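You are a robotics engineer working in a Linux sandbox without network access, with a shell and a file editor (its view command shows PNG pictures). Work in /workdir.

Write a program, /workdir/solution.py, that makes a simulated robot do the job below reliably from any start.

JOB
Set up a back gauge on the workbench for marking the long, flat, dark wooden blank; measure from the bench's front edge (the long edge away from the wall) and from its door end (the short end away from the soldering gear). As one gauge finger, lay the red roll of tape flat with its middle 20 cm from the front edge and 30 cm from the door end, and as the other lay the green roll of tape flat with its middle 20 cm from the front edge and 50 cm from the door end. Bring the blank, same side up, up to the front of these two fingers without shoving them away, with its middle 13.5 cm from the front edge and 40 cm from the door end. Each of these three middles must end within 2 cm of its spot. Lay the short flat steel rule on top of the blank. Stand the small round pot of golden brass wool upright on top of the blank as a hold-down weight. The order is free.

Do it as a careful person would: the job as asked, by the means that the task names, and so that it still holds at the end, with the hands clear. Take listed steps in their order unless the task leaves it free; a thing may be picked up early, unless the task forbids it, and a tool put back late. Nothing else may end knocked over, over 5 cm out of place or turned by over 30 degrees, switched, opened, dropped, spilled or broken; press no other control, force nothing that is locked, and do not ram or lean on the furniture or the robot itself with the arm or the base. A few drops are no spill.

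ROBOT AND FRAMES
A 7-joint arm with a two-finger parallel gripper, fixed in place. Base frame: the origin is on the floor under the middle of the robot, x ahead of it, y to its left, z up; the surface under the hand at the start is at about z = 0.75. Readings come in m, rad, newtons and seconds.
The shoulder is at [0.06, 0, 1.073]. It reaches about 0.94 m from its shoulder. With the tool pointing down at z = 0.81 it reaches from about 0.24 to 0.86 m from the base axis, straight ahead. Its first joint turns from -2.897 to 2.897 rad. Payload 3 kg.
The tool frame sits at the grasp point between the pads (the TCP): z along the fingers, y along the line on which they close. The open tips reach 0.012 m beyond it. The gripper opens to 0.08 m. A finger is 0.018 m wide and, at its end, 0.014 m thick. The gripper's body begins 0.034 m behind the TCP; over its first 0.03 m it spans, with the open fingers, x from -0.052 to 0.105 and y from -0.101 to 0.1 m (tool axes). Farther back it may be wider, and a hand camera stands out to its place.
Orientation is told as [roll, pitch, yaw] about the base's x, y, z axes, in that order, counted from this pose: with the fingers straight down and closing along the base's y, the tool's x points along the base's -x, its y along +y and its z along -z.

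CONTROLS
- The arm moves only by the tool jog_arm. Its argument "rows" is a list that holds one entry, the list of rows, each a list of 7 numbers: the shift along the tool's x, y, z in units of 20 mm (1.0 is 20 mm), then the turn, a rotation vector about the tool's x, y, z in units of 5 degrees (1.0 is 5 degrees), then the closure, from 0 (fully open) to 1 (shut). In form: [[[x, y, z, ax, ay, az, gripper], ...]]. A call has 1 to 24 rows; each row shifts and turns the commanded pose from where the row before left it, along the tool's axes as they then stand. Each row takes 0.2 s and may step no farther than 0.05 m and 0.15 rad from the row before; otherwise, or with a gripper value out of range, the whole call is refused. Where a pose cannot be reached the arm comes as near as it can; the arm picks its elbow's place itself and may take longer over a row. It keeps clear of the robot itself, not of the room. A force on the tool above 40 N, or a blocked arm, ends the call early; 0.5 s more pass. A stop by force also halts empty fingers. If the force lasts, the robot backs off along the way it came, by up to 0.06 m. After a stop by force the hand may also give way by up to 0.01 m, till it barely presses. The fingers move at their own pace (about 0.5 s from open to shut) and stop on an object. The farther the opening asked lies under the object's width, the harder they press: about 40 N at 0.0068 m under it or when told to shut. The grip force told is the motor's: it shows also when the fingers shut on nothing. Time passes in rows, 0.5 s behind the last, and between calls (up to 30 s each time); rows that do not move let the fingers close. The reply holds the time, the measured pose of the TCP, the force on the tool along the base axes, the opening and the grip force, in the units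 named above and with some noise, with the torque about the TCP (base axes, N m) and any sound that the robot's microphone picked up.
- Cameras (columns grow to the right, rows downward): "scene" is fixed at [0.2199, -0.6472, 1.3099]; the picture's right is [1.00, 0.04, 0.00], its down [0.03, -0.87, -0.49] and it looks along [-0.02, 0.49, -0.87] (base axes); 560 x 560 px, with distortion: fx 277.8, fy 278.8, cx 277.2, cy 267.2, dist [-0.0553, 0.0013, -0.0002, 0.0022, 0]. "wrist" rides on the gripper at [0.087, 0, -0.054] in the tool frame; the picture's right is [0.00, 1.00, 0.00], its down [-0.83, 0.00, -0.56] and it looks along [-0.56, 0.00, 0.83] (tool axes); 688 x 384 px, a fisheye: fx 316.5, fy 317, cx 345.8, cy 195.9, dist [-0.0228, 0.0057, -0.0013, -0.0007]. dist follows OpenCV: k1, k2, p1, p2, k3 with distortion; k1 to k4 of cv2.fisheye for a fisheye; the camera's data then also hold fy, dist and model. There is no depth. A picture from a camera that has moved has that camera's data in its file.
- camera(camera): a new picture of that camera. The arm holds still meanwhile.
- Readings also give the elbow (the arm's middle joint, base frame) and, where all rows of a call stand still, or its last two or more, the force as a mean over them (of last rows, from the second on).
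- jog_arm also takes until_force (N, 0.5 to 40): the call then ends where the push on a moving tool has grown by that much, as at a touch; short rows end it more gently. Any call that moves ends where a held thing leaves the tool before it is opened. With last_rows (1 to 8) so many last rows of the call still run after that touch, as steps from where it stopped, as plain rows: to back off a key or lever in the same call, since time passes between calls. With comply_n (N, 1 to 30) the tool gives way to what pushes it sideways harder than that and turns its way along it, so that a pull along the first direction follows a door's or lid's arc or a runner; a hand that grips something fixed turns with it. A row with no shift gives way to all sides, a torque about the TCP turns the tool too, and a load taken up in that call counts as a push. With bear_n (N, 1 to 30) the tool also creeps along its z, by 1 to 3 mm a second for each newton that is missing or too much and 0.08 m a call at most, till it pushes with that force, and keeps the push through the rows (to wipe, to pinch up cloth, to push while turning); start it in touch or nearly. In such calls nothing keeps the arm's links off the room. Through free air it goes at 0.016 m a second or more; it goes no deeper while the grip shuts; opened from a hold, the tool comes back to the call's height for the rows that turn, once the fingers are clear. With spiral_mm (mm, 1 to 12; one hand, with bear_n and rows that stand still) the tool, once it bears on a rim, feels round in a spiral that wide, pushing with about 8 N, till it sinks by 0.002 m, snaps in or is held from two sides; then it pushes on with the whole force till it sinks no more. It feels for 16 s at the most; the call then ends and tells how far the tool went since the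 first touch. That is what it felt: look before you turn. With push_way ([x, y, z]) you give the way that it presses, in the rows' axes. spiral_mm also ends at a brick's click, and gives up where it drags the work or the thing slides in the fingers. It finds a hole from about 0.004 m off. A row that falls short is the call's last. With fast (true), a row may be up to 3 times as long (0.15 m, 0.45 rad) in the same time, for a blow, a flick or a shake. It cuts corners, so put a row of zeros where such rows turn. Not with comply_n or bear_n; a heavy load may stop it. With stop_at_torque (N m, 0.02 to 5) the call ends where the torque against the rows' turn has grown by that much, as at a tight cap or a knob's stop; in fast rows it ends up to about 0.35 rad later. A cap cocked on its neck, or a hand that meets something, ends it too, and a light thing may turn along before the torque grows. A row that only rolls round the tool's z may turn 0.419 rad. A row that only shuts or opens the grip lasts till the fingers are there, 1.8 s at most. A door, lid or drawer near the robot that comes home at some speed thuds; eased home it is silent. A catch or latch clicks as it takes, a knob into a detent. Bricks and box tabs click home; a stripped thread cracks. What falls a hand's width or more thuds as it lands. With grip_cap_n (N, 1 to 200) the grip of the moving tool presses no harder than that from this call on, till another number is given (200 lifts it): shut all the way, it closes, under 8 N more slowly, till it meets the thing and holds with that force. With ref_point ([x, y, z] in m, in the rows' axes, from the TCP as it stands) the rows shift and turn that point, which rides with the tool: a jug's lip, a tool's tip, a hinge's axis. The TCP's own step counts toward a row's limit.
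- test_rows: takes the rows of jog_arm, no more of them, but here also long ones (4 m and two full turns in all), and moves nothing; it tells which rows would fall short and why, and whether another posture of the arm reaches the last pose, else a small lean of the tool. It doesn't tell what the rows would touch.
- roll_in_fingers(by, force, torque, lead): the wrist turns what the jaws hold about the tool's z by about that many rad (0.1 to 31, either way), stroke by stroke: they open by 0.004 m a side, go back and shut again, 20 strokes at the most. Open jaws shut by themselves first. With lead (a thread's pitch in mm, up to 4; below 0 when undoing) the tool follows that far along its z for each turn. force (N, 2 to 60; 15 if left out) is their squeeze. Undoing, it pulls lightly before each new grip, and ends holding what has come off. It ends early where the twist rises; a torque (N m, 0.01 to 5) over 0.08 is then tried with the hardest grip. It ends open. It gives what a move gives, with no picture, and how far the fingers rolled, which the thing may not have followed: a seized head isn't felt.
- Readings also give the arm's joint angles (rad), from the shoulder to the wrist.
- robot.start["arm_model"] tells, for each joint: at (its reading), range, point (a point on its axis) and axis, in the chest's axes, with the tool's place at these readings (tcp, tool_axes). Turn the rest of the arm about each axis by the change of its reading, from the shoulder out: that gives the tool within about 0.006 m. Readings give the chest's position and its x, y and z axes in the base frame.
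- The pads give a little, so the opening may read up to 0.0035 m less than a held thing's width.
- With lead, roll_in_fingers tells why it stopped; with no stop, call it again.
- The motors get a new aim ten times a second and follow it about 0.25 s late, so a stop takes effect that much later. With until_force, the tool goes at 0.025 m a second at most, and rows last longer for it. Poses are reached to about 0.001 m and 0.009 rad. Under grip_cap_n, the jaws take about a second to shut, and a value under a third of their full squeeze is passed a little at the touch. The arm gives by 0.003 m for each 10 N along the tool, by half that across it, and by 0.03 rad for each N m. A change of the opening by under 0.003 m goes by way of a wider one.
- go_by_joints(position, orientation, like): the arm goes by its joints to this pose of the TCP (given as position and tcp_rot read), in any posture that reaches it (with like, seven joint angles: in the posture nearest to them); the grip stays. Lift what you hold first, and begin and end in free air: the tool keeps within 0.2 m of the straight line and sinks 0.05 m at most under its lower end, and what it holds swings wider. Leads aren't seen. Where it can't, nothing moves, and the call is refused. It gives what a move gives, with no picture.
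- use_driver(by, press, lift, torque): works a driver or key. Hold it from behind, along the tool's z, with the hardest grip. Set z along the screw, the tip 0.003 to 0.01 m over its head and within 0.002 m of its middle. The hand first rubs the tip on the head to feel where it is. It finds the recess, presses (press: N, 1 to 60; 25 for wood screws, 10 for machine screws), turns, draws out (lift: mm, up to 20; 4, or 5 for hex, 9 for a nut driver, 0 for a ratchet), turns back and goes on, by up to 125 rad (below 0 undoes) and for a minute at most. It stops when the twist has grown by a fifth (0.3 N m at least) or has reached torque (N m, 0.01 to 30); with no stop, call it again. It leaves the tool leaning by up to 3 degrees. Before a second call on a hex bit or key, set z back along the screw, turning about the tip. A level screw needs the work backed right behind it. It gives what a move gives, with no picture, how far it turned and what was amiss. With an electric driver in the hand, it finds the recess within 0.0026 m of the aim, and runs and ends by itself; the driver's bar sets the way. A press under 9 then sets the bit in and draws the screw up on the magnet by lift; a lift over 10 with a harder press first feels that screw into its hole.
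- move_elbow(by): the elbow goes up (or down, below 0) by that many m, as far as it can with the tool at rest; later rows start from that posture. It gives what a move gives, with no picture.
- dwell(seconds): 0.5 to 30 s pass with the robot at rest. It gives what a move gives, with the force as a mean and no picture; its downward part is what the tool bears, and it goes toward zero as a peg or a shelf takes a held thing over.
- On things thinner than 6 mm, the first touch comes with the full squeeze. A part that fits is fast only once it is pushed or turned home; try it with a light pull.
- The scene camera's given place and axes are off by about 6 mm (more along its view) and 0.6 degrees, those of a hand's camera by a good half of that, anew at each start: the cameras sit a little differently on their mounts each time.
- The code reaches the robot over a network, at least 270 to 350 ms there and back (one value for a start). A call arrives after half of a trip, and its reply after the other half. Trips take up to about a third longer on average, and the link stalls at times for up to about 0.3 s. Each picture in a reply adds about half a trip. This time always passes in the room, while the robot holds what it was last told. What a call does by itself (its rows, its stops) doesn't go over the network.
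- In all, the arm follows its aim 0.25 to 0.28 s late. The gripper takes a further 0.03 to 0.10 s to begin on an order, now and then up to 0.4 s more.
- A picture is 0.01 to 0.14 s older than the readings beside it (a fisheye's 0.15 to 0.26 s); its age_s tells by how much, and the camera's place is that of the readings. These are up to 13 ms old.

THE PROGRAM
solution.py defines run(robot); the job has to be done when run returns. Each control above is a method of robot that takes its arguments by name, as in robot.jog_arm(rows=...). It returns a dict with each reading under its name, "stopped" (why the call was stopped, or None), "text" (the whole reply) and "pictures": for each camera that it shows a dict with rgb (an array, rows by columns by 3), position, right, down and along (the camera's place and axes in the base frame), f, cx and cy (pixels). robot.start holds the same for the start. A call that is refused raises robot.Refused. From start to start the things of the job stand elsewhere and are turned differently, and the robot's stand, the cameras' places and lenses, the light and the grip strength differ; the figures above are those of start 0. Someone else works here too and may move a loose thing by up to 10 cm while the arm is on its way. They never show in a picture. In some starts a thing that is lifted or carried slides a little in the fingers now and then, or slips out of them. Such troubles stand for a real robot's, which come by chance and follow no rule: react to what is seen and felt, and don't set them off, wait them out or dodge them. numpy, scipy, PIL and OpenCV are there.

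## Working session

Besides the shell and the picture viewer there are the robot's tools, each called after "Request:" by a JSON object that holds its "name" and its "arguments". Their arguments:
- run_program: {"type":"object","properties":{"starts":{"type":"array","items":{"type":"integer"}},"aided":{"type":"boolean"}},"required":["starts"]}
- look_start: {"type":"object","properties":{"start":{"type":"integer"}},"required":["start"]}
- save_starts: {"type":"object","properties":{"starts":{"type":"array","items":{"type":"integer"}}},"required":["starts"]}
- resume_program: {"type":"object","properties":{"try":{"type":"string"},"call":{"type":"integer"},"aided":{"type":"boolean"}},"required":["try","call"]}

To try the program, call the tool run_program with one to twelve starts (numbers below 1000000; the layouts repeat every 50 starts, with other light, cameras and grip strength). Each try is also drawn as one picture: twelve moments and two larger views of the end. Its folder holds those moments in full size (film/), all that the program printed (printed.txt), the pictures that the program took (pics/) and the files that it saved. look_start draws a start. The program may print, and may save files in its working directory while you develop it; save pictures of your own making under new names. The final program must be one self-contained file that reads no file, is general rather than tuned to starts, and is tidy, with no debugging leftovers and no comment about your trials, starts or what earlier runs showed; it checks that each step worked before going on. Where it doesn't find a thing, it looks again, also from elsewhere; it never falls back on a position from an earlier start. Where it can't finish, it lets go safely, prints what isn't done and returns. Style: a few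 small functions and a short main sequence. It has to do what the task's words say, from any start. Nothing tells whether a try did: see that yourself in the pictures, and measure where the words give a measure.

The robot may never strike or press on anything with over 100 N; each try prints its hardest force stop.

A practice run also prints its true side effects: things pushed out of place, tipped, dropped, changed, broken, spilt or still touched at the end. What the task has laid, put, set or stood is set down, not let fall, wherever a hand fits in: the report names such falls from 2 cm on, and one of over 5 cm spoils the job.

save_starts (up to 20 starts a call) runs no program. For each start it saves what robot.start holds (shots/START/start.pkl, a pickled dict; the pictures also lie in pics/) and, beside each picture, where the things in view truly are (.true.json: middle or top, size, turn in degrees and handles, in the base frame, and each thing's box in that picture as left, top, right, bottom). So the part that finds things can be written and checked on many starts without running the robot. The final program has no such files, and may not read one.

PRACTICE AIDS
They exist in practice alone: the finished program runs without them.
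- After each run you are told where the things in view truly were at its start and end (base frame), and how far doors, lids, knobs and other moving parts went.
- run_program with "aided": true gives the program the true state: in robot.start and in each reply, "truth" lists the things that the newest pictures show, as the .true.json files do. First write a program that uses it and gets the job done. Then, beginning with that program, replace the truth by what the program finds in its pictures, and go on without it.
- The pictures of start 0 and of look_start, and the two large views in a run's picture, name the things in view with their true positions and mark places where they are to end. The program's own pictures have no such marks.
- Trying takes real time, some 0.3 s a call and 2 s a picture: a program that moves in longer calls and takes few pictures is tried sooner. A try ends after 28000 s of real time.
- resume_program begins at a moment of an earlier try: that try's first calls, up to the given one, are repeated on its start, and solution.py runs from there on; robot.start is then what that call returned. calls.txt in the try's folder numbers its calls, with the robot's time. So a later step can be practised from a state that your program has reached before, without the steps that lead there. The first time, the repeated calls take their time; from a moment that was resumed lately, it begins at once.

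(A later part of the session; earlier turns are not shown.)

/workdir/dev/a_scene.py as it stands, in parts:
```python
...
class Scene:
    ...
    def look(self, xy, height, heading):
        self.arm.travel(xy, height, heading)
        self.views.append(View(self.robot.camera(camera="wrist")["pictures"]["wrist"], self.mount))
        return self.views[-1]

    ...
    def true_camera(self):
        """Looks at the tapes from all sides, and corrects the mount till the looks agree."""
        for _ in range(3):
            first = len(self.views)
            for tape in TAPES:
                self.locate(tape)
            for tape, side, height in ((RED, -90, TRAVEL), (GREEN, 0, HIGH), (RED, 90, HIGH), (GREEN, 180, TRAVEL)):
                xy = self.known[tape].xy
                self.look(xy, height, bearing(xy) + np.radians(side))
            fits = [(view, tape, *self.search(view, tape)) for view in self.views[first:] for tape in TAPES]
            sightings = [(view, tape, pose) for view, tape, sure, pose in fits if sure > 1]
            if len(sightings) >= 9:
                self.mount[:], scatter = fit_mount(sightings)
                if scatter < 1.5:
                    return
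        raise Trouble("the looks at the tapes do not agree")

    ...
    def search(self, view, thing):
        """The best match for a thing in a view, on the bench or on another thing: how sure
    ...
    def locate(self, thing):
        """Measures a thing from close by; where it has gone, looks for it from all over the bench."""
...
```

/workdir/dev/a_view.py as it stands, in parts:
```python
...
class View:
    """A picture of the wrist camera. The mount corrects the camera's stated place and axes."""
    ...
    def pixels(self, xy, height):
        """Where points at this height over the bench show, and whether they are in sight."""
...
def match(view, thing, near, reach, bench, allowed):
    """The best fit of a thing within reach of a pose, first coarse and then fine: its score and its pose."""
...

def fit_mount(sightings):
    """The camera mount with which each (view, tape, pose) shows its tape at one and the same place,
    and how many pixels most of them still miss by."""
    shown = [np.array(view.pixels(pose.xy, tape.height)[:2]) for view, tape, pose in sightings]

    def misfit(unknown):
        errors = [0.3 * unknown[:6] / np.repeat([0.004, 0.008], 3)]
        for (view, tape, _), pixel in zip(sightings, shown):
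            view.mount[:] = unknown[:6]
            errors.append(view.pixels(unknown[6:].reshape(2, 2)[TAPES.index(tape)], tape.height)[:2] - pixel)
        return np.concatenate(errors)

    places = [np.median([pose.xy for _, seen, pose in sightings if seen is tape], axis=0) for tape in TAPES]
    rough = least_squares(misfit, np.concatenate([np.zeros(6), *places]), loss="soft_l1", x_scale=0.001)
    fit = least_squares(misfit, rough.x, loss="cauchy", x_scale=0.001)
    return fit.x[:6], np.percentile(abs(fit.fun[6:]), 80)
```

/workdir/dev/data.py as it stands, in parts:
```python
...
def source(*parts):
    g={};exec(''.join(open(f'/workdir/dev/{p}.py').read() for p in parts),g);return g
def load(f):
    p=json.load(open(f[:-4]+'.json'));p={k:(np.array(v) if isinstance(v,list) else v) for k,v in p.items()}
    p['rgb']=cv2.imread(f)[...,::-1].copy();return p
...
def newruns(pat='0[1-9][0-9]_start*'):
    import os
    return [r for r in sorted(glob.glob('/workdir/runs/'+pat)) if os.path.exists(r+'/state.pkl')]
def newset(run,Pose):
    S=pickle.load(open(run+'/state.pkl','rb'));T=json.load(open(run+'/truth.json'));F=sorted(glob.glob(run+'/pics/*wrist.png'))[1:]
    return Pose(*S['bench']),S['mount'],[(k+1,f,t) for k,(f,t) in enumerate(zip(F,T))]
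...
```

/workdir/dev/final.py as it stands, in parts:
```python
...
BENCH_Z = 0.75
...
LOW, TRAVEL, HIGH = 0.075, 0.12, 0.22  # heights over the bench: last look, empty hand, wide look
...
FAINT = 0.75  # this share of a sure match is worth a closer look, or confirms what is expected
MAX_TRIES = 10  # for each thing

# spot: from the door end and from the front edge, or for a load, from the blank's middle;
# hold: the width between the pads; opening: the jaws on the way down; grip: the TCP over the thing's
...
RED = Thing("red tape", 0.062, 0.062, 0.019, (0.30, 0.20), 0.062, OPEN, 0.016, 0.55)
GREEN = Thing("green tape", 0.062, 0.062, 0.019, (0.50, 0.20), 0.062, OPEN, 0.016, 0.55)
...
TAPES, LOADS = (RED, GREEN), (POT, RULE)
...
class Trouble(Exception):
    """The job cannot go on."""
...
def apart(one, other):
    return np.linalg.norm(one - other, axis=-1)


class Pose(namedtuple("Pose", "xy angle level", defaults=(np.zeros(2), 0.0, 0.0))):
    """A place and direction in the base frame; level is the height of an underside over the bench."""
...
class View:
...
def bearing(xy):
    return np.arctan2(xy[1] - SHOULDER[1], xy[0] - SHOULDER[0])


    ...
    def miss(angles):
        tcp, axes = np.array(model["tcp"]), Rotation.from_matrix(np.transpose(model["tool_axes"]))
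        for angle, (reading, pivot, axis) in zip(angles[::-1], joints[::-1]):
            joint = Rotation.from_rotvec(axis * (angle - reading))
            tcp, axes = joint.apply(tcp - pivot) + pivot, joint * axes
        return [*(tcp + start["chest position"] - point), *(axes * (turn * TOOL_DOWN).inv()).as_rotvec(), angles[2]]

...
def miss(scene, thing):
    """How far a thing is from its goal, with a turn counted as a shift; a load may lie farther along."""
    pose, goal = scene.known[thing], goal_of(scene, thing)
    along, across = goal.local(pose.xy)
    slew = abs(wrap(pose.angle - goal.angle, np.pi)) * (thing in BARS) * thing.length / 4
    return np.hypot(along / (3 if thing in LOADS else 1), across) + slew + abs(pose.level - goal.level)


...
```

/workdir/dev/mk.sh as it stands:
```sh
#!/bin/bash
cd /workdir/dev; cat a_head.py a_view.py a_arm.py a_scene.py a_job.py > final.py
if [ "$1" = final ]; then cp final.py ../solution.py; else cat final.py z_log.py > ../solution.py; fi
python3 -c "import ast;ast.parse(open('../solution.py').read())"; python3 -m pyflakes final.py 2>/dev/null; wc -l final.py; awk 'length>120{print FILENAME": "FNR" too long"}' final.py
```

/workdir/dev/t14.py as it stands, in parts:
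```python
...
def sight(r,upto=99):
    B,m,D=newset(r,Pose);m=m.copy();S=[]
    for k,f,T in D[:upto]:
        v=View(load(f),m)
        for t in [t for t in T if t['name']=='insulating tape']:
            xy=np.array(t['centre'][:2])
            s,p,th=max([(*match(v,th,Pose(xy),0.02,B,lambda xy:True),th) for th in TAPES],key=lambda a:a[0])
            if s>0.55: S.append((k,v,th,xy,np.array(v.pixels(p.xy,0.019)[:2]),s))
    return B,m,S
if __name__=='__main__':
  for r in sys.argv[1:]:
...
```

```bash
cd /workdir/dev && cat > t15.py <<'EOF'
from data import *
G=source('a_head','a_view');globals().update(G)
import os
from multiprocessing import Pool
def one(r):
    B,m,D=newset(r,Pose);m=np.zeros(6);S=[]
    L=open(r+'/log.txt').read().split('\n')
    for k,f,T in D[:45]:
        v=View(load(f),m)
        for t in [t for t in T if t['name']=='insulating tape']:
            xy=np.array(t['centre'][:2])
            s,p,th=max([(*match(v,th,Pose(xy),0.03,B,lambda xy:True),th) for th in TAPES],key=lambda a:a[0])
            if s>0.55:
                pic={a:b for a,b in v.picture.items() if a!='rgb'}
                S.append((k,pic,TAPES.index(th),xy,np.array(v.pixels(p.xy,0.019)[:2]),s,p.xy))
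    return r,S
if __name__=='__main__':
    R=[r for r in newruns('02*_start*')+newruns('019_start*')]
    with Pool(6) as P: out=P.map(one,R)
    pickle.dump(out,open('sight.pkl','wb'))
    for r,S in out: print(r,len(S))
EOF
nproc; time python3 t15.py; grep -h -E "mount|bench error" /workdir/runs/02*/log.txt; head -40 /workdir/runs/021_start10/log.txt
```

```text
2
/workdir/runs/020_start1 43
/workdir/runs/020_start18 44
/workdir/runs/020_start20 50
/workdir/runs/020_start21 48
/workdir/runs/020_start24 45
/workdir/runs/020_start6 48
/workdir/runs/021_start10 50
/workdir/runs/021_start15 44
/workdir/runs/021_start2 46
/workdir/runs/021_start22 52
/workdir/runs/021_start3 46
/workdir/runs/021_start8 51
/workdir/runs/019_start0 45
/workdir/runs/019_start22 47
/workdir/runs/019_start8 46
mount 12 [0.7 0.8 0.7 2.3 8.7 2.6] scatter 0.47
bench error [[-3.7, 1.1], [-3.7, 1.3]]
mount 13 [ 3.2  1.6 -8.7  0.7 -1.3  3.3] scatter 0.24
bench error [[-2.4, 2.9], [-2.4, 3.4]]
mount 13 [-1.9  2.2 -6.8  2.3 -5.8  0.1] scatter 0.29
bench error [[-1.6, 2.7], [-1.6, 3.2]]
mount 13 [ 4.5 -1.6 -1.1  7.2 -1.4 -7.6] scatter 0.55
bench error [[-1.8, 3.1], [-1.8, 3.4]]
mount 13 [-0.3  0.8  0.5 -2.6  0.9  3. ] scatter 0.64
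bench error [[-3.8, 1.7], [-3.8, 2.6]]
mount 13 [ 2.1  0.3 -2.8  0.3 -3.3  0.2] scatter 0.44
bench error [[-3.2, 0.2], [-3.2, 0.8]]
mount 13 [ -3.2  -0.8   3.6   6.8  -8.6 -17.3] scatter 1.57
mount 10 [  0.2   0.9  11.7  -8.9   8.9 -14.4] scatter 0.88
bench error [[4.7, 7.2], [4.7, 7.7]]
mount 12 [-0.   3.7 -3.6  5.9  3.9  4.1] scatter 0.24
bench error [[-2.0, 2.5], [-2.0, 3.3]]
mount 13 [ 2.   2.4  1.4 -3.4  3.   3.4] scatter 0.82
bench error [[-1.8, 2.8], [-1.8, 2.6]]
mount 12 [2.6 2.9 0.5 4.3 6.3 6.9] scatter 0.41
bench error [[2.1, 1.9], [2.1, -1.4]]
mount 13 [-0.7  0.2 -3.1  3.9  4.2 -5.7] scatter 0.34
bench error [[-3.1, 1.0], [-3.1, 1.9]]
mount 13 [-0.8 -0.4  1.4 -0.2  7.   8.2] scatter 1.82
mount 9 [-3.1  0.3  4.3 -6.  -3.3  7.8] scatter 1.72
mount 9 [-2.1  0.7  2.5 -5.5  1.9  2.2] scatter 0.53
bench error [[1.5, 3.0], [1.5, 3.5]]
corner 0.12 (0.839 0.001) 0.0
corner 0.08 (0.715 0.000) 0.1
corner 0.08 (0.466 -0.000) 0.1
corner 0.49 (-0.004 -0.001) 0.1
  see 7 red tape 0.75 (0.474 0.353) 0 0.000 err -2.5 -0.1 lev 0.000 tilt 0
  see 8 red tape 0.88 (0.477 0.350) 0 0.000 err 1.2 -3.0 lev 0.000 tilt 0
 close 8 red tape 0.12 True t=27
  see 11 green tape 0.78/0.00 (0.385 0.335) 0 0.000 err 0.3 4.1 lev 0.000 tilt 0
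  see 12 green tape 0.84/-0.00 (0.389 0.329) 0 0.000 err 4.3 -2.0 lev 0.000 tilt 0
 close 12 green tape 0.12 True t=38
  see 7 red tape 0.75/-0.00 (0.473 0.353) 0 0.000 
  see 8 red tape 0.88/0.00 (0.477 0.350) 0 0.000 
  see 8 green tape 0.67/0.11 (0.381 0.328) 0 0.000 
  see 9 red tape 0.75/0.00 (0.474 0.353) 0 0.000 
  see 11 green tape 0.78/0.00 (0.385 0.335) 0 0.000 
  see 12 green tape 0.84/-0.00 (0.389 0.329) 0 0.000 
  see 13 red tape 0.87/0.13 (0.474 0.353) 0 0.000 
  see 14 red tape 0.87/0.01 (0.477 0.352) 0 0.000 
  see 14 green tape 0.86/0.00 (0.386 0.327) 0 0.000 
  see 15 red tape 0.90/0.00 (0.478 0.352) 0 0.000 
  see 15 green tape 0.66/0.11 (0.386 0.327) 0 0.000 
  see 16 red tape 0.71/0.13 (0.478 0.352) 0 0.000 err 1.7 -0.2 lev 0.000 tilt 0
  see 16 green tape 0.84/0.00 (0.384 0.334) 0 0.000 err -1.1 2.7 lev 0.000 tilt 0
mount 13 [ -3.2  -0.8   3.6   6.8  -8.6 -17.3] scatter 1.57
  see 17 green tape 0.69/0.11 (0.381 0.329) 0 0.000 err -3.8 -1.5 lev 0.000 tilt 0
  see 17 red tape 0.91/0.00 (0.476 0.352) 0 0.000 err -0.1 -0.9 lev 0.000 tilt 0
 close 17 red tape 0.12 True t=60
  see 18 green tape 0.86/-0.00 (0.387 0.332) 0 0.000 err 2.4 0.6 lev 0.000 tilt 0
 close 18 green tape 0.12 True t=62
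  see 17 red tape 0.91/0.00 (0.476 0.352) 0 0.000 
  see 17 green tape 0.68/0.11 (0.381 0.329) 0 0.000 
  see 18 green tape 0.86/-0.00 (0.387 0.332) 0 0.000 
  see 19 red tape 0.88/0.13 (0.476 0.351) 0 0.000 
  see 20 red tape 0.91/0.01 (0.475 0.352) 0 0.000 
  see 20 green tape 0.89/0.00 (0.385 0.330) 0 0.000 
  see 21 red tape 0.89/0.00 (0.476 0.350) 0 0.000 
  see 21 green tape 0.68/0.11 (0.381 0.328) 0 0.000 
  see 22 red tape 0.71/0.14 (0.476 0.350) 0 0.000 err 0.4 -2.7 lev 0.000 tilt 0
  see 22 green tape 0.88/0.00 (0.383 0.331) 0 0.000 err -2.2 0.2 lev 0.000 tilt 0
mount 10 [  0.2   0.9  11.7  -8.9   8.9 -14.4] scatter 0.88
real	0m14.135s
user	0m26.625s
sys	0m0.630s
```

```bash
cd /workdir/dev && cat > t16.py <<'EOF'
from data import *
G=source('a_head','a_view');globals().update(G)
out=pickle.load(open('sight.pkl','rb'))
class V(View):
    def __init__(s,pic,mount):
        s.picture,s.mount=pic,mount
        place, along = np.array(pic["position"]), np.array(pic["along"])
        s.xy, s.range = place[:2], (BENCH_Z - place[2]) / along[2]
        s.middle = s.xy + s.range * along[:2]
def truthfit(S,h=0.019):
    m=np.zeros(6);Vs=[V(s[1],m) for s in S]
    def res(x):
        m[:]=x;return np.concatenate([np.array(v.pixels(s[3],h)[:2])-s[4] for v,s in zip(Vs,S)])
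    fit=least_squares(res,np.zeros(6),loss='cauchy',x_scale=1e-3)
    return fit.x,res(fit.x).reshape(-1,2),Vs
if __name__=='__main__':
  allr=[]
  for r,S in out:
    x,R,Vs=truthfit(S)
    print(r[-11:],(x*1000).round(1),'rms',np.sqrt(np.mean(R**2,0)).round(2),'med',np.median(abs(R)).round(2),[ (h,np.median(abs(truthfit(S,h)[1])).round(2)) for h in (0.017,0.018,0.020)])
    for s,e,v in zip(S,R,Vs): allr.append((*s[4],*e,v.range,s[5],s[2],s[0]))
  A=np.array(allr);np.save('allr.npy',A)
  im=np.full((384*2,688*2,3),255,'u1')
  for a in A:
    p=(a[:2]*2).astype(int);q=(a[:2]*2+a[2:4]*16).astype(int)
    c=(0,0,255) if a[4]>0.27 else (0,160,0) if a[4]>0.18 else (255,0,0)
    cv2.circle(im,tuple(p.tolist()),2,c,-1);cv2.line(im,tuple(p.tolist()),tuple(q.tolist()),c,1)
  cv2.imwrite('m.png',im)
EOF
python3 t16.py
```

```text
/020_start1 [-0.5  1.4  0.4  1.4  3.8  2.1] rms [0.74 1.46] med 0.49 [(0.017, np.float64(0.48)), (0.018, np.float64(0.48)), (0.02, np.float64(0.49))]
020_start18 [ 3.4  2.1 -9.3 -0.4 -1.8  3.3] rms [0.53 0.45] med 0.3 [(0.017, np.float64(0.3)), (0.018, np.float64(0.3)), (0.02, np.float64(0.3))]
020_start20 [-2.   2.8 -7.1  0.9 -8.3  1.1] rms [0.76 0.74] med 0.44 [(0.017, np.float64(0.44)), (0.018, np.float64(0.44)), (0.02, np.float64(0.44))]
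020_start21 [ 3.1 -2.2 -2.2 10.8 -6.4 -9.3] rms [0.72 0.59] med 0.44 [(0.017, np.float64(0.43)), (0.018, np.float64(0.43)), (0.02, np.float64(0.44))]
020_start24 [ 0.5  0.8  0.3 -2.2  2.9  2.2] rms [1.06 0.91] med 0.39 [(0.017, np.float64(0.39)), (0.018, np.float64(0.39)), (0.02, np.float64(0.39))]
/020_start6 [ 1.3 -0.9 -2.3  5.4 -3.6 -2. ] rms [0.73 0.63] med 0.38 [(0.017, np.float64(0.38)), (0.018, np.float64(0.38)), (0.02, np.float64(0.38))]
021_start10 [-0.6  1.8  4.  -4.7  3.9 -6.2] rms [2.07 2.31] med 1.03 [(0.017, np.float64(1.02)), (0.018, np.float64(1.02)), (0.02, np.float64(1.03))]
021_start15 [-0.6  4.1 -3.7  5.7  1.3  2.7] rms [0.64 0.58] med 0.35 [(0.017, np.float64(0.35)), (0.018, np.float64(0.35)), (0.02, np.float64(0.34))]
/021_start2 [ 1.4  2.5 -0.1 -1.7 -0.1  3.6] rms [1.04 1.  ] med 0.4 [(0.017, np.float64(0.4)), (0.018, np.float64(0.4)), (0.02, np.float64(0.4))]
021_start22 [ 0.7  2.9 -1.   6.2 -1.8  3.3] rms [5.47 2.8 ] med 0.44 [(0.017, np.float64(0.44)), (0.018, np.float64(0.44)), (0.02, np.float64(0.44))]
/021_start3 [-1.7  0.5 -3.6  4.1  0.9 -4.5] rms [0.81 0.62] med 0.48 [(0.017, np.float64(0.48)), (0.018, np.float64(0.48)), (0.02, np.float64(0.49))]
/021_start8 [-3.1  0.8 -0.  -2.1 -3.3  3.1] rms [0.96 2.05] med 0.54 [(0.017, np.float64(0.53)), (0.018, np.float64(0.54)), (0.02, np.float64(0.53))]
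/019_start0 [-1.6  2.2 -4.3  6.5 -8.9 -0.5] rms [0.65 0.55] med 0.24 [(0.017, np.float64(0.24)), (0.018, np.float64(0.24)), (0.02, np.float64(0.24))]
019_start22 [ 0.6  2.7 -1.5  7.1 -2.5  2.4] rms [0.6  0.64] med 0.29 [(0.017, np.float64(0.3)), (0.018, np.float64(0.3)), (0.02, np.float64(0.29))]
/019_start8 [-2.6  0.7 -0.5 -1.2 -0.8  4.5] rms [0.96 1.89] med 0.46 [(0.017, np.float64(0.46)), (0.018, np.float64(0.46)), (0.02, np.float64(0.46))]
```

View /workdir/dev/m.png

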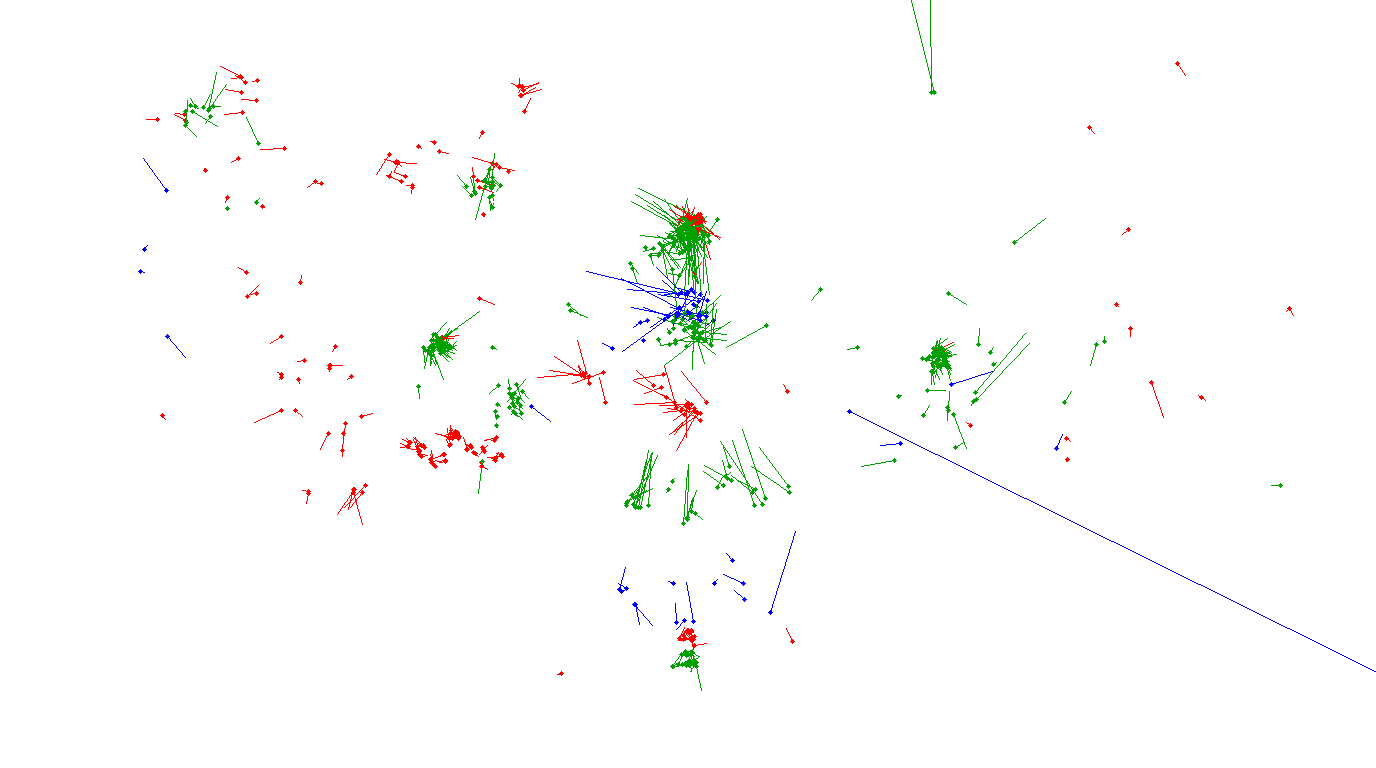

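```bash
cd /workdir/dev && cat > t17.py <<'EOF'
from t16 import *
import re
def fit(S,sig_mm,prior,loss,px0=None):
    m=np.zeros(6);Vs=[V(s[1],m) for s in S]
    def res(u):
        m[:]=u[:6];e=[u[:6]/np.array(prior)]
        for v,s in zip(Vs,S):
            xy=u[6:].reshape(2,2)[s[2]]
            d=np.array(v.pixels(xy,0.019)[:2])-s[4]
            rng=np.linalg.norm(np.array(v.picture['position'])-[*s[6],BENCH_Z])
            e.append(d/px0 if px0 else d*rng/v.picture['f']/(sig_mm*1e-3))
        return np.concatenate(e)
    pl=[np.median([s[6] for s in S if s[2]==i],axis=0) for i in (0,1)]
    x=np.concatenate([np.zeros(6),*pl])
    for l in loss: f=least_squares(res,x,loss=l,x_scale=1e-3);x=f.x
    return x[:6]
def err(x,xt,S):
    # errors on the bench plane for a canonical HIGH view and a close view
    E=[]
    for s in [max(S,key=lambda s:s[1]['position'][2]),min(S,key=lambda s:s[1]['position'][2])]:
        v=V(s[1],xt);w=V(s[1],x);d=s[1]['along'][:2]/np.linalg.norm(s[1]['along'][:2]);n=np.array([-d[1],d[0]])
        pts=[v.middle+a*d+b*n for a,b in ([(0.1,0),(0,0.12),(0,-0.12),(0.1,0.12),(0.1,-0.12)] if v.range>0.25 else [(0.02,0)])]
        e=[]
        for p in pts:
            px=np.array(v.pixels(p,0)[:2]);q=least_squares(lambda q:np.array(w.pixels(q,0)[:2])-px,p,x_scale=1e-3).x;e.append(np.linalg.norm(q-p))
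        E.append(np.mean(e)*1000)
    return E
cases={}
for r,S in out:
    L=open(r+'/log.txt').read().split('\n');i=[k for k,l in enumerate(L) if l.startswith('mount')][0]
    last=int(L[i-1].split()[1]);xt=truthfit(S)[0]
    first=[int(l.split()[1]) for l in L if l.startswith('  see')][0]
    cases[r]=(last,first,xt,S)
P1=[.004]*3+[.008]*3;P2=[.003,.003,.005]+[.006]*3
for name,kw,sel in [('zero',None,0),('old',dict(sig_mm=0,prior=np.array(P1)/.3,loss=['soft_l1','cauchy'],px0=1),'round'),
   ('old all',dict(sig_mm=0,prior=np.array(P1)/.3,loss=['soft_l1','cauchy'],px0=1),'all'),
   ('px1 all',dict(sig_mm=0,prior=P2,loss=['soft_l1','cauchy'],px0=1),'all'),
   ('px1 round',dict(sig_mm=0,prior=P2,loss=['soft_l1','cauchy'],px0=1),'round'),
   ('mm.5 all',dict(sig_mm=.5,prior=P2,loss=['soft_l1','cauchy']),'all'),
   ('mm1 all',dict(sig_mm=1,prior=P2,loss=['soft_l1','cauchy']),'all'),
   ('mm1 round',dict(sig_mm=1,prior=P2,loss=['soft_l1','cauchy']),'round'),
   ('mm1 all soft',dict(sig_mm=1,prior=P2,loss=['soft_l1']),'all'),
   ('mm2 all',dict(sig_mm=2,prior=P2,loss=['soft_l1','cauchy']),'all'),
   ]:
    E=[]
    for r,(last,first,xt,S) in cases.items():
        s=[a for a in S if a[0]<=last and (sel=='all' or a[0]>=first)]
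        x=fit(s,**kw) if kw else np.zeros(6);E.append(err(x,xt,S))
    E=np.array(E);print('%-13s'%name,E[:,0].round(1),E.mean(0).round(2),E.max(0).round(1))
EOF
time python3 t17.py
```

```text
zero          [3.2 6.5 6.2 6.2 0.7 3.3 2.8 9.3 3.  7.4 4.4 1.7 7.5 7.7 2.2] [4.81 3.5 ] [9.3 6.8]
old           [0.7 0.4 0.9 1.4 0.2 1.3 1.  0.8 1.5 1.6 0.7 0.9 0.4 1.8 2.8] [1.1  0.84] [2.8 1.8]
old all       [0.7 0.4 1.  0.7 0.3 0.6 0.4 0.8 0.5 0.2 0.4 1.3 0.5 0.2 2.8] [0.73 0.69] [2.8 1.7]
px1 all       [0.4 0.4 1.3 1.2 0.6 0.8 0.7 0.8 0.4 0.1 0.6 1.  0.8 0.3 1.5] [0.73 0.64] [1.5 1.2]
px1 round     [0.4 0.4 1.4 2.  0.4 1.2 1.2 0.7 0.8 1.1 1.  0.9 1.  1.5 1.6] [1.04 0.76] [2.  1.4]
mm.5 all      [0.7 0.3 0.9 0.8 0.6 0.8 0.5 0.8 0.3 0.2 0.5 1.3 0.5 0.2 1.5] [0.66 0.63] [1.5 1.4]
mm1 all       [0.4 0.4 1.3 1.  0.7 0.8 0.5 0.8 0.4 0.2 0.5 1.1 0.9 0.2 1.2] [0.69 0.62] [1.3 1.4]
mm1 round     [0.4 0.5 1.5 2.  0.5 1.2 1.  0.7 0.7 0.9 1.  0.9 1.2 1.2 1.4] [1.  0.7] [2.  1.3]
mm1 all soft  [0.4 0.5 1.3 1.  0.5 0.8 0.8 0.8 0.4 0.2 0.4 1.1 0.9 0.2 1.4] [0.72 0.62] [1.4 1.1]
mm2 all       [0.4 0.7 1.5 1.7 0.7 1.  0.9 1.  0.4 0.4 0.7 1.1 1.3 0.6 0.9] [0.91 0.62] [1.7 1. ]
real	0m13.534s
user	0m13.673s
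sys	0m0.044s
```

```bash
cd /workdir/dev && python3 - <<'EOF'
import re
s=open('a_view.py').read()
i=s.index('def fit_mount')
s=s[:i]+'''def fit_mount(sightings):
    """The camera mount with which each (view, tape, pose) shows its tape at one and the same place,
    and by how many pixels they typically still miss."""
    shown = [np.array(view.pixels(pose.xy, pose.level + tape.height)[:2]) for view, tape, pose in sightings]

    def misfit(unknown):
        errors, places = [unknown[:6] / MOUNT_PLAY], dict(zip(TAPES, unknown[6:].reshape(2, 2)))
        for (view, tape, pose), pixel in zip(sightings, shown):
            view.mount[:] = unknown[:6]
            errors.append(view.pixels(places[tape], pose.level + tape.height)[:2] - pixel)
        return np.concatenate(errors)

    middles = [np.median([pose.xy for _, seen, pose in sightings if seen is tape], axis=0) for tape in TAPES]
    rough = least_squares(misfit, np.concatenate([np.zeros(6), *middles]), loss="soft_l1", x_scale=0.001)
    fit = least_squares(misfit, rough.x, loss="cauchy", x_scale=0.001)
    return fit.x[:6], np.median(abs(fit.fun[6:]))


'''
open('a_view.py','w').write(s)
s=open('a_head.py').read()
s=s.replace('''MAX_TRIES = 10  # for each thing
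''','''MAX_TRIES = 10  # for each thing
MOUNT_PLAY = np.array([0.003, 0.003, 0.005, 0.006, 0.006, 0.006])  # how far the camera's place and axes may be off
''')
s=s.rstrip('\n')+'\n\n\n'
open('a_head.py','w').write(s)
s=open('a_scene.py').read()
old=s[s.index('        for _ in range(3):\n            first = len(self.views)'):s.index('        raise Trouble("the looks at the tapes do not agree")')]
new='''        for _ in range(3):
            for tape in TAPES:
                self.locate(tape)
            for tape, side, height in ((RED, -90, TRAVEL), (GREEN, 0, HIGH), (RED, 90, HIGH), (GREEN, 180, TRAVEL)):
                xy = self.known[tape].xy
                self.look(xy, height, bearing(xy) + np.radians(side))
            fits = [(view, tape, *self.search(view, tape)) for view in self.views for tape in TAPES]
            sightings = [(view, tape, pose) for view, tape, sure, pose in fits
                         if sure > FAINT and apart(pose.xy, self.known[tape].xy) < 0.02]
            if all(sum(seen is tape for _, seen, _ in sightings) >= 3 for tape in TAPES):
                self.mount[:], scatter = fit_mount(sightings)
                if scatter < 3:
                    return
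'''
s=s.replace(old,new)
open('a_scene.py','w').write(s)
EOF
for f in a_head a_view a_arm a_scene; do echo $f; head -c 120 $f.py | head -3 | cat -A | cut -c1-80; tail -4 $f.py | cat -A | cut -c1-60; done; ./mk.sh; grep -n -B4 '^# ------' final.py | head -60
```

```text
a_head
"""Sets up a back gauge on the workbench: two rolls of tape, the blank, and a po
$
All is found with 
    spine = centred.at(np.linspace(-0.5, 0.5, 21 if thing in
    return np.min(distance(other, place, pose.xy[..., None, 
$
$
a_view
$
$
# ---------------------------------------------------------------- pictures$
    fit = least_squares(misfit, rough.x, loss="cauchy", x_sc
    return fit.x[:6], np.median(abs(fit.fun[6:]))$
$
$
a_arm
# ---------------------------------------------------------------- the arm$
$
def bearing(xy):$
        if self.closure > 0:$
            self.jaws(OPEN)$
$
$
a_scene
# ---------------------------------------------------------------- finding the b
$
class Scene:$
                    return$
        raise Trouble(f"the {thing.name} was not found")$
$
$
800 final.py
44-class Trouble(Exception):
45-    """The job cannot go on."""
46-
47-
48:# ---------------------------------------------------------------- geometry
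--
95-
96-
97-
98-
99:# ---------------------------------------------------------------- pictures
--
273-    fit = least_squares(misfit, rough.x, loss="cauchy", x_scale=0.001)
274-    return fit.x[:6], np.median(abs(fit.fun[6:]))
275-
276-
277:# ---------------------------------------------------------------- the arm
--
403-        if self.closure > 0:
404-            self.jaws(OPEN)
405-
406-
407:# ---------------------------------------------------------------- finding the bench and the things
--
550-                    return
551-        raise Trouble(f"the {thing.name} was not found")
552-
553-
554:# ---------------------------------------------------------------- planning
--
672-        return thing, goal
673-    return next_move(scene, done, other, (*waiting, thing))
674-
675-
676:# ---------------------------------------------------------------- handling
--
758-        scene.known[thing] = goal if arrived else scene.known[thing]._replace(xy=arm.xy)
759-    arm.let_go()
760-
761-
762:# ---------------------------------------------------------------- the job
```

```bash
cd /workdir/dev && sed -i '1,2d' a_view.py && sed -i 's/if sure > FAINT and apart(pose.xy, self.known\[tape\].xy) < 0.02\]/if sure > 1 and apart(pose.xy, self.known[tape].xy) < 0.02]/' a_scene.py && ./mk.sh && head -3 a_view.py && grep -n "sure > 1 and apart(pose.xy, self.known" a_scene.py
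```

```text
798 final.py
# ---------------------------------------------------------------- pictures

def blur(image, sigma):
66:                         if sure > 1 and apart(pose.xy, self.known[tape].xy) < 0.02]
```

Request:
{"name": "run_program", "arguments": {"starts": [5,7,9,11,12,13], "aided": true}}

```text
start 5: the program ran to its end; ended at 308 s after 174 calls; force stops 0; side effects: none; picture: runs/022_start5/film.png
truly, at the start (base frame, m): insulating tape middle [0.353, 0.665, 0.759], turned -45.0 degrees; workbench front top [0.24, 0.495, 0.75], turned -45.0 degrees; insulating tape middle [0.295, 0.729, 0.759], turned -145.0 degrees; dark timber offcut middle [0.432, 0.221, 0.765], turned -45.0 degrees; steel rule middle [0.431, 0.615, 0.751], turned -45.0 degrees; brass wool tip cleaner middle [0.44, 0.621, 0.764], turned -105.0 degrees; player front panel middle [0.565, 0.597, 0.789], turned 40.0 degrees
truly, at the end (base frame, m): insulating tape middle [0.131, 0.704, 0.759], turned -42.0 degrees; workbench front top [0.24, 0.495, 0.75], turned -45.0 degrees; insulating tape middle [0.272, 0.565, 0.759], turned -145.0 degrees; dark timber offcut middle [0.161, 0.589, 0.765], turned -43.0 degrees; steel rule middle [0.212, 0.54, 0.776], turned 137.0 degrees; brass wool tip cleaner middle [0.137, 0.609, 0.788], turned -89.0 degrees; tweezers leg middle [0.427, 0.795, 0.755], turned to -0.0 degrees (shut 0.0, open 4.0); steel tweezers middle [0.42, 0.786, 0.751], turned -128.0 degrees; desoldering pump middle [0.281, 0.883, 0.759], turned 10.0 degrees; pump release button middle [0.3, 0.886, 0.771], slid to -0.0 (shut 0.0, open 0.002); player front panel middle [0.565, 0.597, 0.789], turned 40.0 degrees; pump plunger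 middle [0.322, 0.89, 0.763], slid to 0.034 (shut 0.0, open 0.036); red lead plug middle [0.555, 0.685, 0.789], turned -68.0 degrees; black lead plug middle [0.548, 0.702, 0.789], turned -68.0 degrees; blown fuse middle [0.402, 0.854, 0.756], turned 31.0 degrees; red test probe middle [0.489, 0.778, 0.755], turned -110.0 degrees
truly, parts that move: tweezers leg turns from 0 (shut) to 4 (open) degrees: -0 at the start, -0 to -0 on the way, -0 at the end; pump release button slides from 0 (shut) to 2 (open) mm: -0 at the start, -0 to -0 on the way, -0 at the end; pump plunger slides from 0 (shut) to 36 (open) mm: 34 at the start, 34 to 34 on the way, 34 at the end; meter dial turns from 0 (shut) to 180 (open) degrees: 90 at the start, 90 to 90 on the way, 90 at the end; narrow ribbon cable turns from -12 (shut) to 80 (open) degrees: 2 at the start, 2 to 2 on the way, 2 at the end
end t=308 pics=45 cpu=17  bench[-5.1, 0.2] red red gre bla pot rul

start 7: the program ran to its end; ended at 294 s after 158 calls; force stops 0; side effects: none; picture: runs/022_start7/film.png
truly, at the start (base frame, m): insulating tape middle [0.368, 0.622, 0.759], turned -113.0 degrees; workbench front top [0.24, 0.424, 0.75], turned -45.0 degrees; insulating tape middle [0.283, 0.665, 0.759], turned -45.0 degrees; dark timber offcut middle [0.504, 0.169, 0.765], turned -45.0 degrees; steel rule middle [0.431, 0.545, 0.751], turned -45.0 degrees; brass wool tip cleaner middle [0.453, 0.481, 0.764], turned -45.0 degrees; player front panel middle [0.565, 0.526, 0.789], turned 40.0 degrees; large cross screwdriver middle [0.564, 0.46, 0.795], turned -133.0 degrees; player top cover middle [0.641, 0.472, 0.765], turned -50.0 degrees; red lead plug middle [0.555, 0.614, 0.789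], turned -68.0 degrees; black lead plug middle [0.548, 0.631, 0.789], turned -68.0 degrees; white vape middle [0.697, 0.483, 0.791], turned -31.0 degrees; oval cap middle [0.681, 0.543, 0.792], turned -67.0 degrees; meter dial middle [0.588, 0.647, 0.796], turned to 90.0 degrees (shut 0.0, open 180.0); multimeter middle [0.607, 0.655, 0.787], turned -68.0 degrees; soldering iron middle [0.758, 0.256, 0.789], turned 45.0 degrees
truly, at the end (base frame, m): insulating tape middle [0.133, 0.633, 0.759], turned -113.0 degrees; workbench front top [0.24, 0.424, 0.75], turned -45.0 degrees; insulating tape middle [0.274, 0.492, 0.759], turned -46.0 degrees; dark timber offcut middle [0.164, 0.518, 0.765], turned -43.0 degrees; steel rule middle [0.214, 0.469, 0.776], turned 137.0 degrees; brass wool tip cleaner middle [0.141, 0.539, 0.788], turned -28.0 degrees; tweezers leg middle [0.428, 0.724, 0.755], turned to -0.0 degrees (shut 0.0, open 4.0); steel tweezers middle [0.421, 0.715, 0.751], turned -128.0 degrees; desoldering pump middle [0.281, 0.812, 0.759], turned 10.0 degrees; player front panel middle [0.565, 0.526, 0.789], turned 40.0 degrees; pump plunger middle [0.323, 0.82, 0.763], slid to 0.034 (shut 0.0, open 0.036); red lead plug middle [0.555, 0.614, 0.789], turned -68.0 degrees; black lead plug middle [0.548, 0.631, 0.789], turned -68.0 degrees; blown fuse middle [0.402, 0.783, 0.756], turned 31.0 degrees; red test probe middle [0.489, 0.707, 0.755], turned -110.0 degrees; red test lead middle [0.51, 0.715, 0.763]
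truly, parts that move: meter dial turns from 0 (shut) to 180 (open) degrees: 90 at the start, 90 to 90 on the way, 90 at the end; select button slides from 0 (shut) to 2 (open) mm: -0 at the start, -0 to -0 on the way, -0 at the end; tweezers leg turns from 0 (shut) to 4 (open) degrees: -0 at the start, -0 to -0 on the way, -0 at the end; pump plunger slides from 0 (shut) to 36 (open) mm: 34 at the start, 34 to 34 on the way, 34 at the end; pump release button slides from 0 (shut) to 2 (open) mm: -0 at the start, -0 to -0 on the way, -0 at the end; narrow ribbon cable turns from -12 (shut) to 80 (open) degrees: 2 at the start, 2 to 2 on the way, 2 at the end; wide ribbon cable turns from -12 (shut) to 80 (open) degrees: -0 at the start, -0 to -0 on the way, -0 at the end
end t=294 pics=43 cpu=17  bench[-1.5, 2.2] red gre bla pot rul

start 9: the program ran to its end; ended at 303 s after 158 calls; force stops 0; side effects: none; picture: runs/022_start9/film.png
truly, at the start (base frame, m): insulating tape middle [0.361, 0.685, 0.759], turned -9.0 degrees; workbench front top [0.24, 0.495, 0.75], turned -45.0 degrees; insulating tape middle [0.283, 0.736, 0.759], turned -45.0 degrees; dark timber offcut middle [0.505, 0.218, 0.765], turned -45.0 degrees; steel rule middle [0.431, 0.616, 0.751], turned -45.0 degrees; brass wool tip cleaner middle [0.452, 0.552, 0.764], turned -45.0 degrees; soldering iron middle [0.758, 0.327, 0.789], turned 45.0 degrees; solder reel middle [0.787, 0.253, 0.761], turned 45.0 degrees; iron stand middle [0.766, 0.335, 0.779], turned -45.0 degrees; player top cover middle [0.641, 0.543, 0.765], turned -50.0 degrees; large cross screwdriver middle [0.564, 0.531, 0.795], turned -133.0 degrees; cleaning dish middle [0.765, 0.437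, 0.76], turned -45.0 degrees; player front panel middle [0.565, 0.597, 0.789], turned 40.0 degrees; white vape middle [0.697, 0.554, 0.791], turned -31.0 degrees; iron cord middle [0.857, 0.19, 0.755]
truly, at the end (base frame, m): insulating tape middle [0.135, 0.704, 0.759], turned -9.0 degrees; workbench front top [0.24, 0.495, 0.75], turned -45.0 degrees; insulating tape middle [0.276, 0.562, 0.759], turned -45.0 degrees; dark timber offcut middle [0.164, 0.586, 0.765], turned -43.0 degrees; steel rule middle [0.213, 0.538, 0.776], turned 137.0 degrees; brass wool tip cleaner middle [0.142, 0.606, 0.788], turned -32.0 degrees; tweezers leg middle [0.427, 0.795, 0.755], turned to -0.0 degrees (shut 0.0, open 4.0); steel tweezers middle [0.42, 0.786, 0.751], turned -128.0 degrees; desoldering pump middle [0.281, 0.883, 0.759], turned 10.0 degrees; player front panel middle [0.565, 0.597, 0.789], turned 40.0 degrees; pump plunger middle [0.322, 0.89, 0.763], slid to 0.034 (shut 0.0, open 0.036); red lead plug middle [0.555, 0.685, 0.789], turned -68.0 degrees; black lead plug middle [0.548, 0.702, 0.789], turned -68.0 degrees; blown fuse middle [0.402, 0.854, 0.756], turned 31.0 degrees; red test probe middle [0.489, 0.778, 0.755], turned -110.0 degrees; red test lead middle [0.51, 0.786, 0.763]
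truly, parts that move: tweezers leg turns from 0 (shut) to 4 (open) degrees: -0 at the start, -0 to -0 on the way, -0 at the end; meter dial turns from 0 (shut) to 180 (open) degrees: 90 at the start, 90 to 90 on the way, 90 at the end; pump plunger slides from 0 (shut) to 36 (open) mm: 34 at the start, 34 to 34 on the way, 34 at the end; pump release button slides from 0 (shut) to 2 (open) mm: -0 at the start, -0 to -0 on the way, -0 at the end; narrow ribbon cable turns from -12 (shut) to 80 (open) degrees: 2 at the start, 2 to 2 on the way, 2 at the end; select button slides from 0 (shut) to 2 (open) mm: -0 at the start, -0 to -0 on the way, -0 at the end; wide ribbon cable turns from -12 (shut) to 80 (open) degrees: -0 at the start, -0 to -0 on the way, -0 at the end; top grey drawer unit drawer slides from 0 (shut) to 455 (open) mm: 0 at the start, 0 to 0 on the way, 0 at the end
end t=303 pics=43 cpu=17  bench[-0.7, 2.7] red gre bla pot rul

start 11: the program ran to its end; ended at 277 s after 155 calls; force stops 0; side effects: none; picture: runs/022_start11/film.png
truly, at the start (base frame, m): insulating tape middle [0.318, 0.629, 0.759], turned -45.0 degrees; workbench front top [0.205, 0.46, 0.75], turned -45.0 degrees; insulating tape middle [0.255, 0.694, 0.759], turned 114.0 degrees; dark timber offcut middle [0.193, 0.388, 0.765], turned -45.0 degrees; steel rule middle [0.396, 0.58, 0.751], turned -45.0 degrees; brass wool tip cleaner middle [0.39, 0.542, 0.764], turned 37.0 degrees; large cross screwdriver middle [0.529, 0.495, 0.795], turned -133.0 degrees; player top cover middle [0.606, 0.507, 0.765], turned -50.0 degrees; player front panel middle [0.53, 0.562, 0.789], turned 40.0 degrees; soldering iron middle [0.723, 0.292, 0.789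], turned 45.0 degrees; white vape middle [0.662, 0.518, 0.791], turned -31.0 degrees; iron stand middle [0.731, 0.3, 0.779], turned -45.0 degrees; cleaning dish middle [0.73, 0.402, 0.76], turned -45.0 degrees; oval cap middle [0.645, 0.578, 0.792], turned -67.0 degrees; red lead plug middle [0.52, 0.65, 0.789], turned -68.0 degrees; solder reel middle [0.752, 0.218, 0.761], turned 45.0 degrees
truly, at the end (base frame, m): insulating tape middle [0.098, 0.667, 0.759], turned -45.0 degrees; workbench front top [0.205, 0.46, 0.75], turned -45.0 degrees; insulating tape middle [0.24, 0.528, 0.759], turned 114.0 degrees; dark timber offcut middle [0.127, 0.554, 0.765], turned -43.0 degrees; steel rule middle [0.177, 0.505, 0.776], turned 137.0 degrees; brass wool tip cleaner middle [0.105, 0.576, 0.788], turned 68.0 degrees; tweezers leg middle [0.392, 0.759, 0.755], turned to -0.0 degrees (shut 0.0, open 4.0); steel tweezers middle [0.385, 0.751, 0.751], turned -128.0 degrees; desoldering pump middle [0.246, 0.848, 0.759], turned 10.0 degrees; player front panel middle [0.53, 0.562, 0.789], turned 40.0 degrees; pump plunger middle [0.287, 0.855, 0.763], slid to 0.034 (shut 0.0, open 0.036); red lead plug middle [0.52, 0.65, 0.789], turned -68.0 degrees; black lead plug middle [0.513, 0.666, 0.789], turned -68.0 degrees; blown fuse middle [0.367, 0.819, 0.756], turned 31.0 degrees; red test probe middle [0.454, 0.743, 0.755], turned -110.0 degrees; large cross screwdriver middle [0.529, 0.495, 0.795], turned -133.0 degrees
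truly, parts that move: tweezers leg turns from 0 (shut) to 4 (open) degrees: -0 at the start, -0 to -0 on the way, -0 at the end; meter dial turns from 0 (shut) to 180 (open) degrees: 90 at the start, 90 to 90 on the way, 90 at the end; pump plunger slides from 0 (shut) to 36 (open) mm: 34 at the start, 34 to 34 on the way, 34 at the end; pump release button slides from 0 (shut) to 2 (open) mm: -0 at the start, -0 to -0 on the way, -0 at the end; narrow ribbon cable turns from -12 (shut) to 80 (open) degrees: 2 at the start, 2 to 2 on the way, 2 at the end; wide ribbon cable turns from -12 (shut) to 80 (open) degrees: -0 at the start, -0 to -0 on the way, -0 at the end
end t=277 pics=42 cpu=16  bench[-2.2, 1.6] red gre bla pot rul

start 12: the program ran to its end; ended at 290 s after 162 calls; force stops 0; side effects: none; picture: runs/022_start12/film.png
truly, at the start (base frame, m): insulating tape middle [0.389, 0.629, 0.759], turned -45.0 degrees; workbench front top [0.276, 0.46, 0.75], turned -45.0 degrees; insulating tape middle [0.308, 0.674, 0.759], turned 10.0 degrees; dark timber offcut middle [0.436, 0.198, 0.765], turned -45.0 degrees; steel rule middle [0.467, 0.58, 0.751], turned -45.0 degrees; brass wool tip cleaner middle [0.487, 0.574, 0.764], turned 29.0 degrees
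truly, at the end (base frame, m): insulating tape middle [0.168, 0.665, 0.759], turned -45.0 degrees; workbench front top [0.276, 0.46, 0.75], turned -45.0 degrees; insulating tape middle [0.31, 0.526, 0.759], turned 10.0 degrees; dark timber offcut middle [0.196, 0.553, 0.765], turned -43.0 degrees; steel rule middle [0.247, 0.504, 0.776], turned -43.0 degrees; brass wool tip cleaner middle [0.172, 0.572, 0.788], turned 46.0 degrees; tweezers leg middle [0.463, 0.759, 0.755], turned to -0.0 degrees (shut 0.0, open 4.0); desoldering pump middle [0.317, 0.848, 0.759], turned 10.0 degrees; steel tweezers middle [0.456, 0.751, 0.751], turned -128.0 degrees; player front panel middle [0.601, 0.562, 0.789], turned 40.0 degrees; pump plunger middle [0.358, 0.855, 0.763], slid to 0.034 (shut 0.0, open 0.036); red lead plug middle [0.59, 0.65, 0.789], turned -68.0 degrees; black lead plug middle [0.584, 0.666, 0.789], turned -68.0 degrees; blown fuse middle [0.437, 0.819, 0.756], turned 31.0 degrees; red test probe middle [0.524, 0.743, 0.755], turned -110.0 degrees; red test lead middle [0.546, 0.75, 0.763]
truly, parts that move: tweezers leg turns from 0 (shut) to 4 (open) degrees: -0 at the start, -0 to -0 on the way, -0 at the end; pump plunger slides from 0 (shut) to 36 (open) mm: 34 at the start, 34 to 34 on the way, 34 at the end; narrow ribbon cable turns from -12 (shut) to 80 (open) degrees: 2 at the start, 2 to 2 on the way, 2 at the end; pump release button slides from 0 (shut) to 2 (open) mm: -0 at the start, -0 to -0 on the way, -0 at the end; meter dial turns from 0 (shut) to 180 (open) degrees: 90 at the start, 90 to 90 on the way, 90 at the end; wide ribbon cable turns from -12 (shut) to 80 (open) degrees: -0 at the start, -0 to -0 on the way, -0 at the end; volume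 shaft turns from 0 (shut) to 270 (open) degrees: 0 at the start, 0 to 0 on the way, 0 at the end; top grey drawer unit drawer slides from 0 (shut) to 455 (open) mm: 0 at the start, 0 to 0 on the way, 0 at the end
end t=290 pics=45 cpu=17  bench[-2.4, 1.0] red gre moved:bla bla pot rul

start 13: the program ran to its end; ended at 285 s after 162 calls; force stops 0; side effects: none; picture: runs/022_start13/film.png
truly, at the start (base frame, m): insulating tape middle [0.336, 0.593, 0.759], turned -111.0 degrees; workbench front top [0.24, 0.424, 0.75], turned -45.0 degrees; insulating tape middle [0.283, 0.665, 0.759], turned -45.0 degrees; dark timber offcut middle [0.326, 0.279, 0.765], turned -45.0 degrees; steel rule middle [0.431, 0.545, 0.751], turned -45.0 degrees; brass wool tip cleaner middle [0.418, 0.515, 0.764], turned -41.0 degrees; player front panel middle [0.565, 0.527, 0.789], turned 40.0 degrees
truly, at the end (base frame, m): insulating tape middle [0.134, 0.633, 0.759], turned -111.0 degrees; workbench front top [0.24, 0.424, 0.75], turned -45.0 degrees; insulating tape middle [0.277, 0.492, 0.759], turned -42.0 degrees; dark timber offcut middle [0.164, 0.517, 0.765], turned -43.0 degrees; steel rule middle [0.214, 0.467, 0.776], turned 136.0 degrees; brass wool tip cleaner middle [0.141, 0.538, 0.788], turned -24.0 degrees; tweezers leg middle [0.427, 0.724, 0.755], turned to -0.0 degrees (shut 0.0, open 4.0); steel tweezers middle [0.421, 0.715, 0.751], turned -128.0 degrees; desoldering pump middle [0.281, 0.812, 0.759], turned 10.0 degrees; player front panel middle [0.565, 0.527, 0.789], turned 40.0 degrees; pump release button middle [0.3, 0.816, 0.771], slid to -0.0 (shut 0.0, open 0.002); red lead plug middle [0.555, 0.615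, 0.789], turned -68.0 degrees; black lead plug middle [0.548, 0.631, 0.789], turned -68.0 degrees; pump plunger middle [0.322, 0.82, 0.763], slid to 0.034 (shut 0.0, open 0.036); blown fuse middle [0.402, 0.783, 0.756], turned 31.0 degrees; red test probe middle [0.489, 0.707, 0.755], turned -110.0 degrees
truly, parts that move: tweezers leg turns from 0 (shut) to 4 (open) degrees: -0 at the start, -0 to -0 on the way, -0 at the end; pump release button slides from 0 (shut) to 2 (open) mm: -0 at the start, -0 to -0 on the way, -0 at the end; pump plunger slides from 0 (shut) to 36 (open) mm: 34 at the start, 34 to 34 on the way, 34 at the end; meter dial turns from 0 (shut) to 180 (open) degrees: 90 at the start, 90 to 90 on the way, 90 at the end; narrow ribbon cable turns from -12 (shut) to 80 (open) degrees: 2 at the start, 2 to 2 on the way, 2 at the end; wide ribbon cable turns from -12 (shut) to 80 (open) degrees: -0 at the start, -0 to -0 on the way, -0 at the end
end t=285 pics=45 cpu=17  bench[-2.0, 2.4] red moved:gre gre bla pot rul
```

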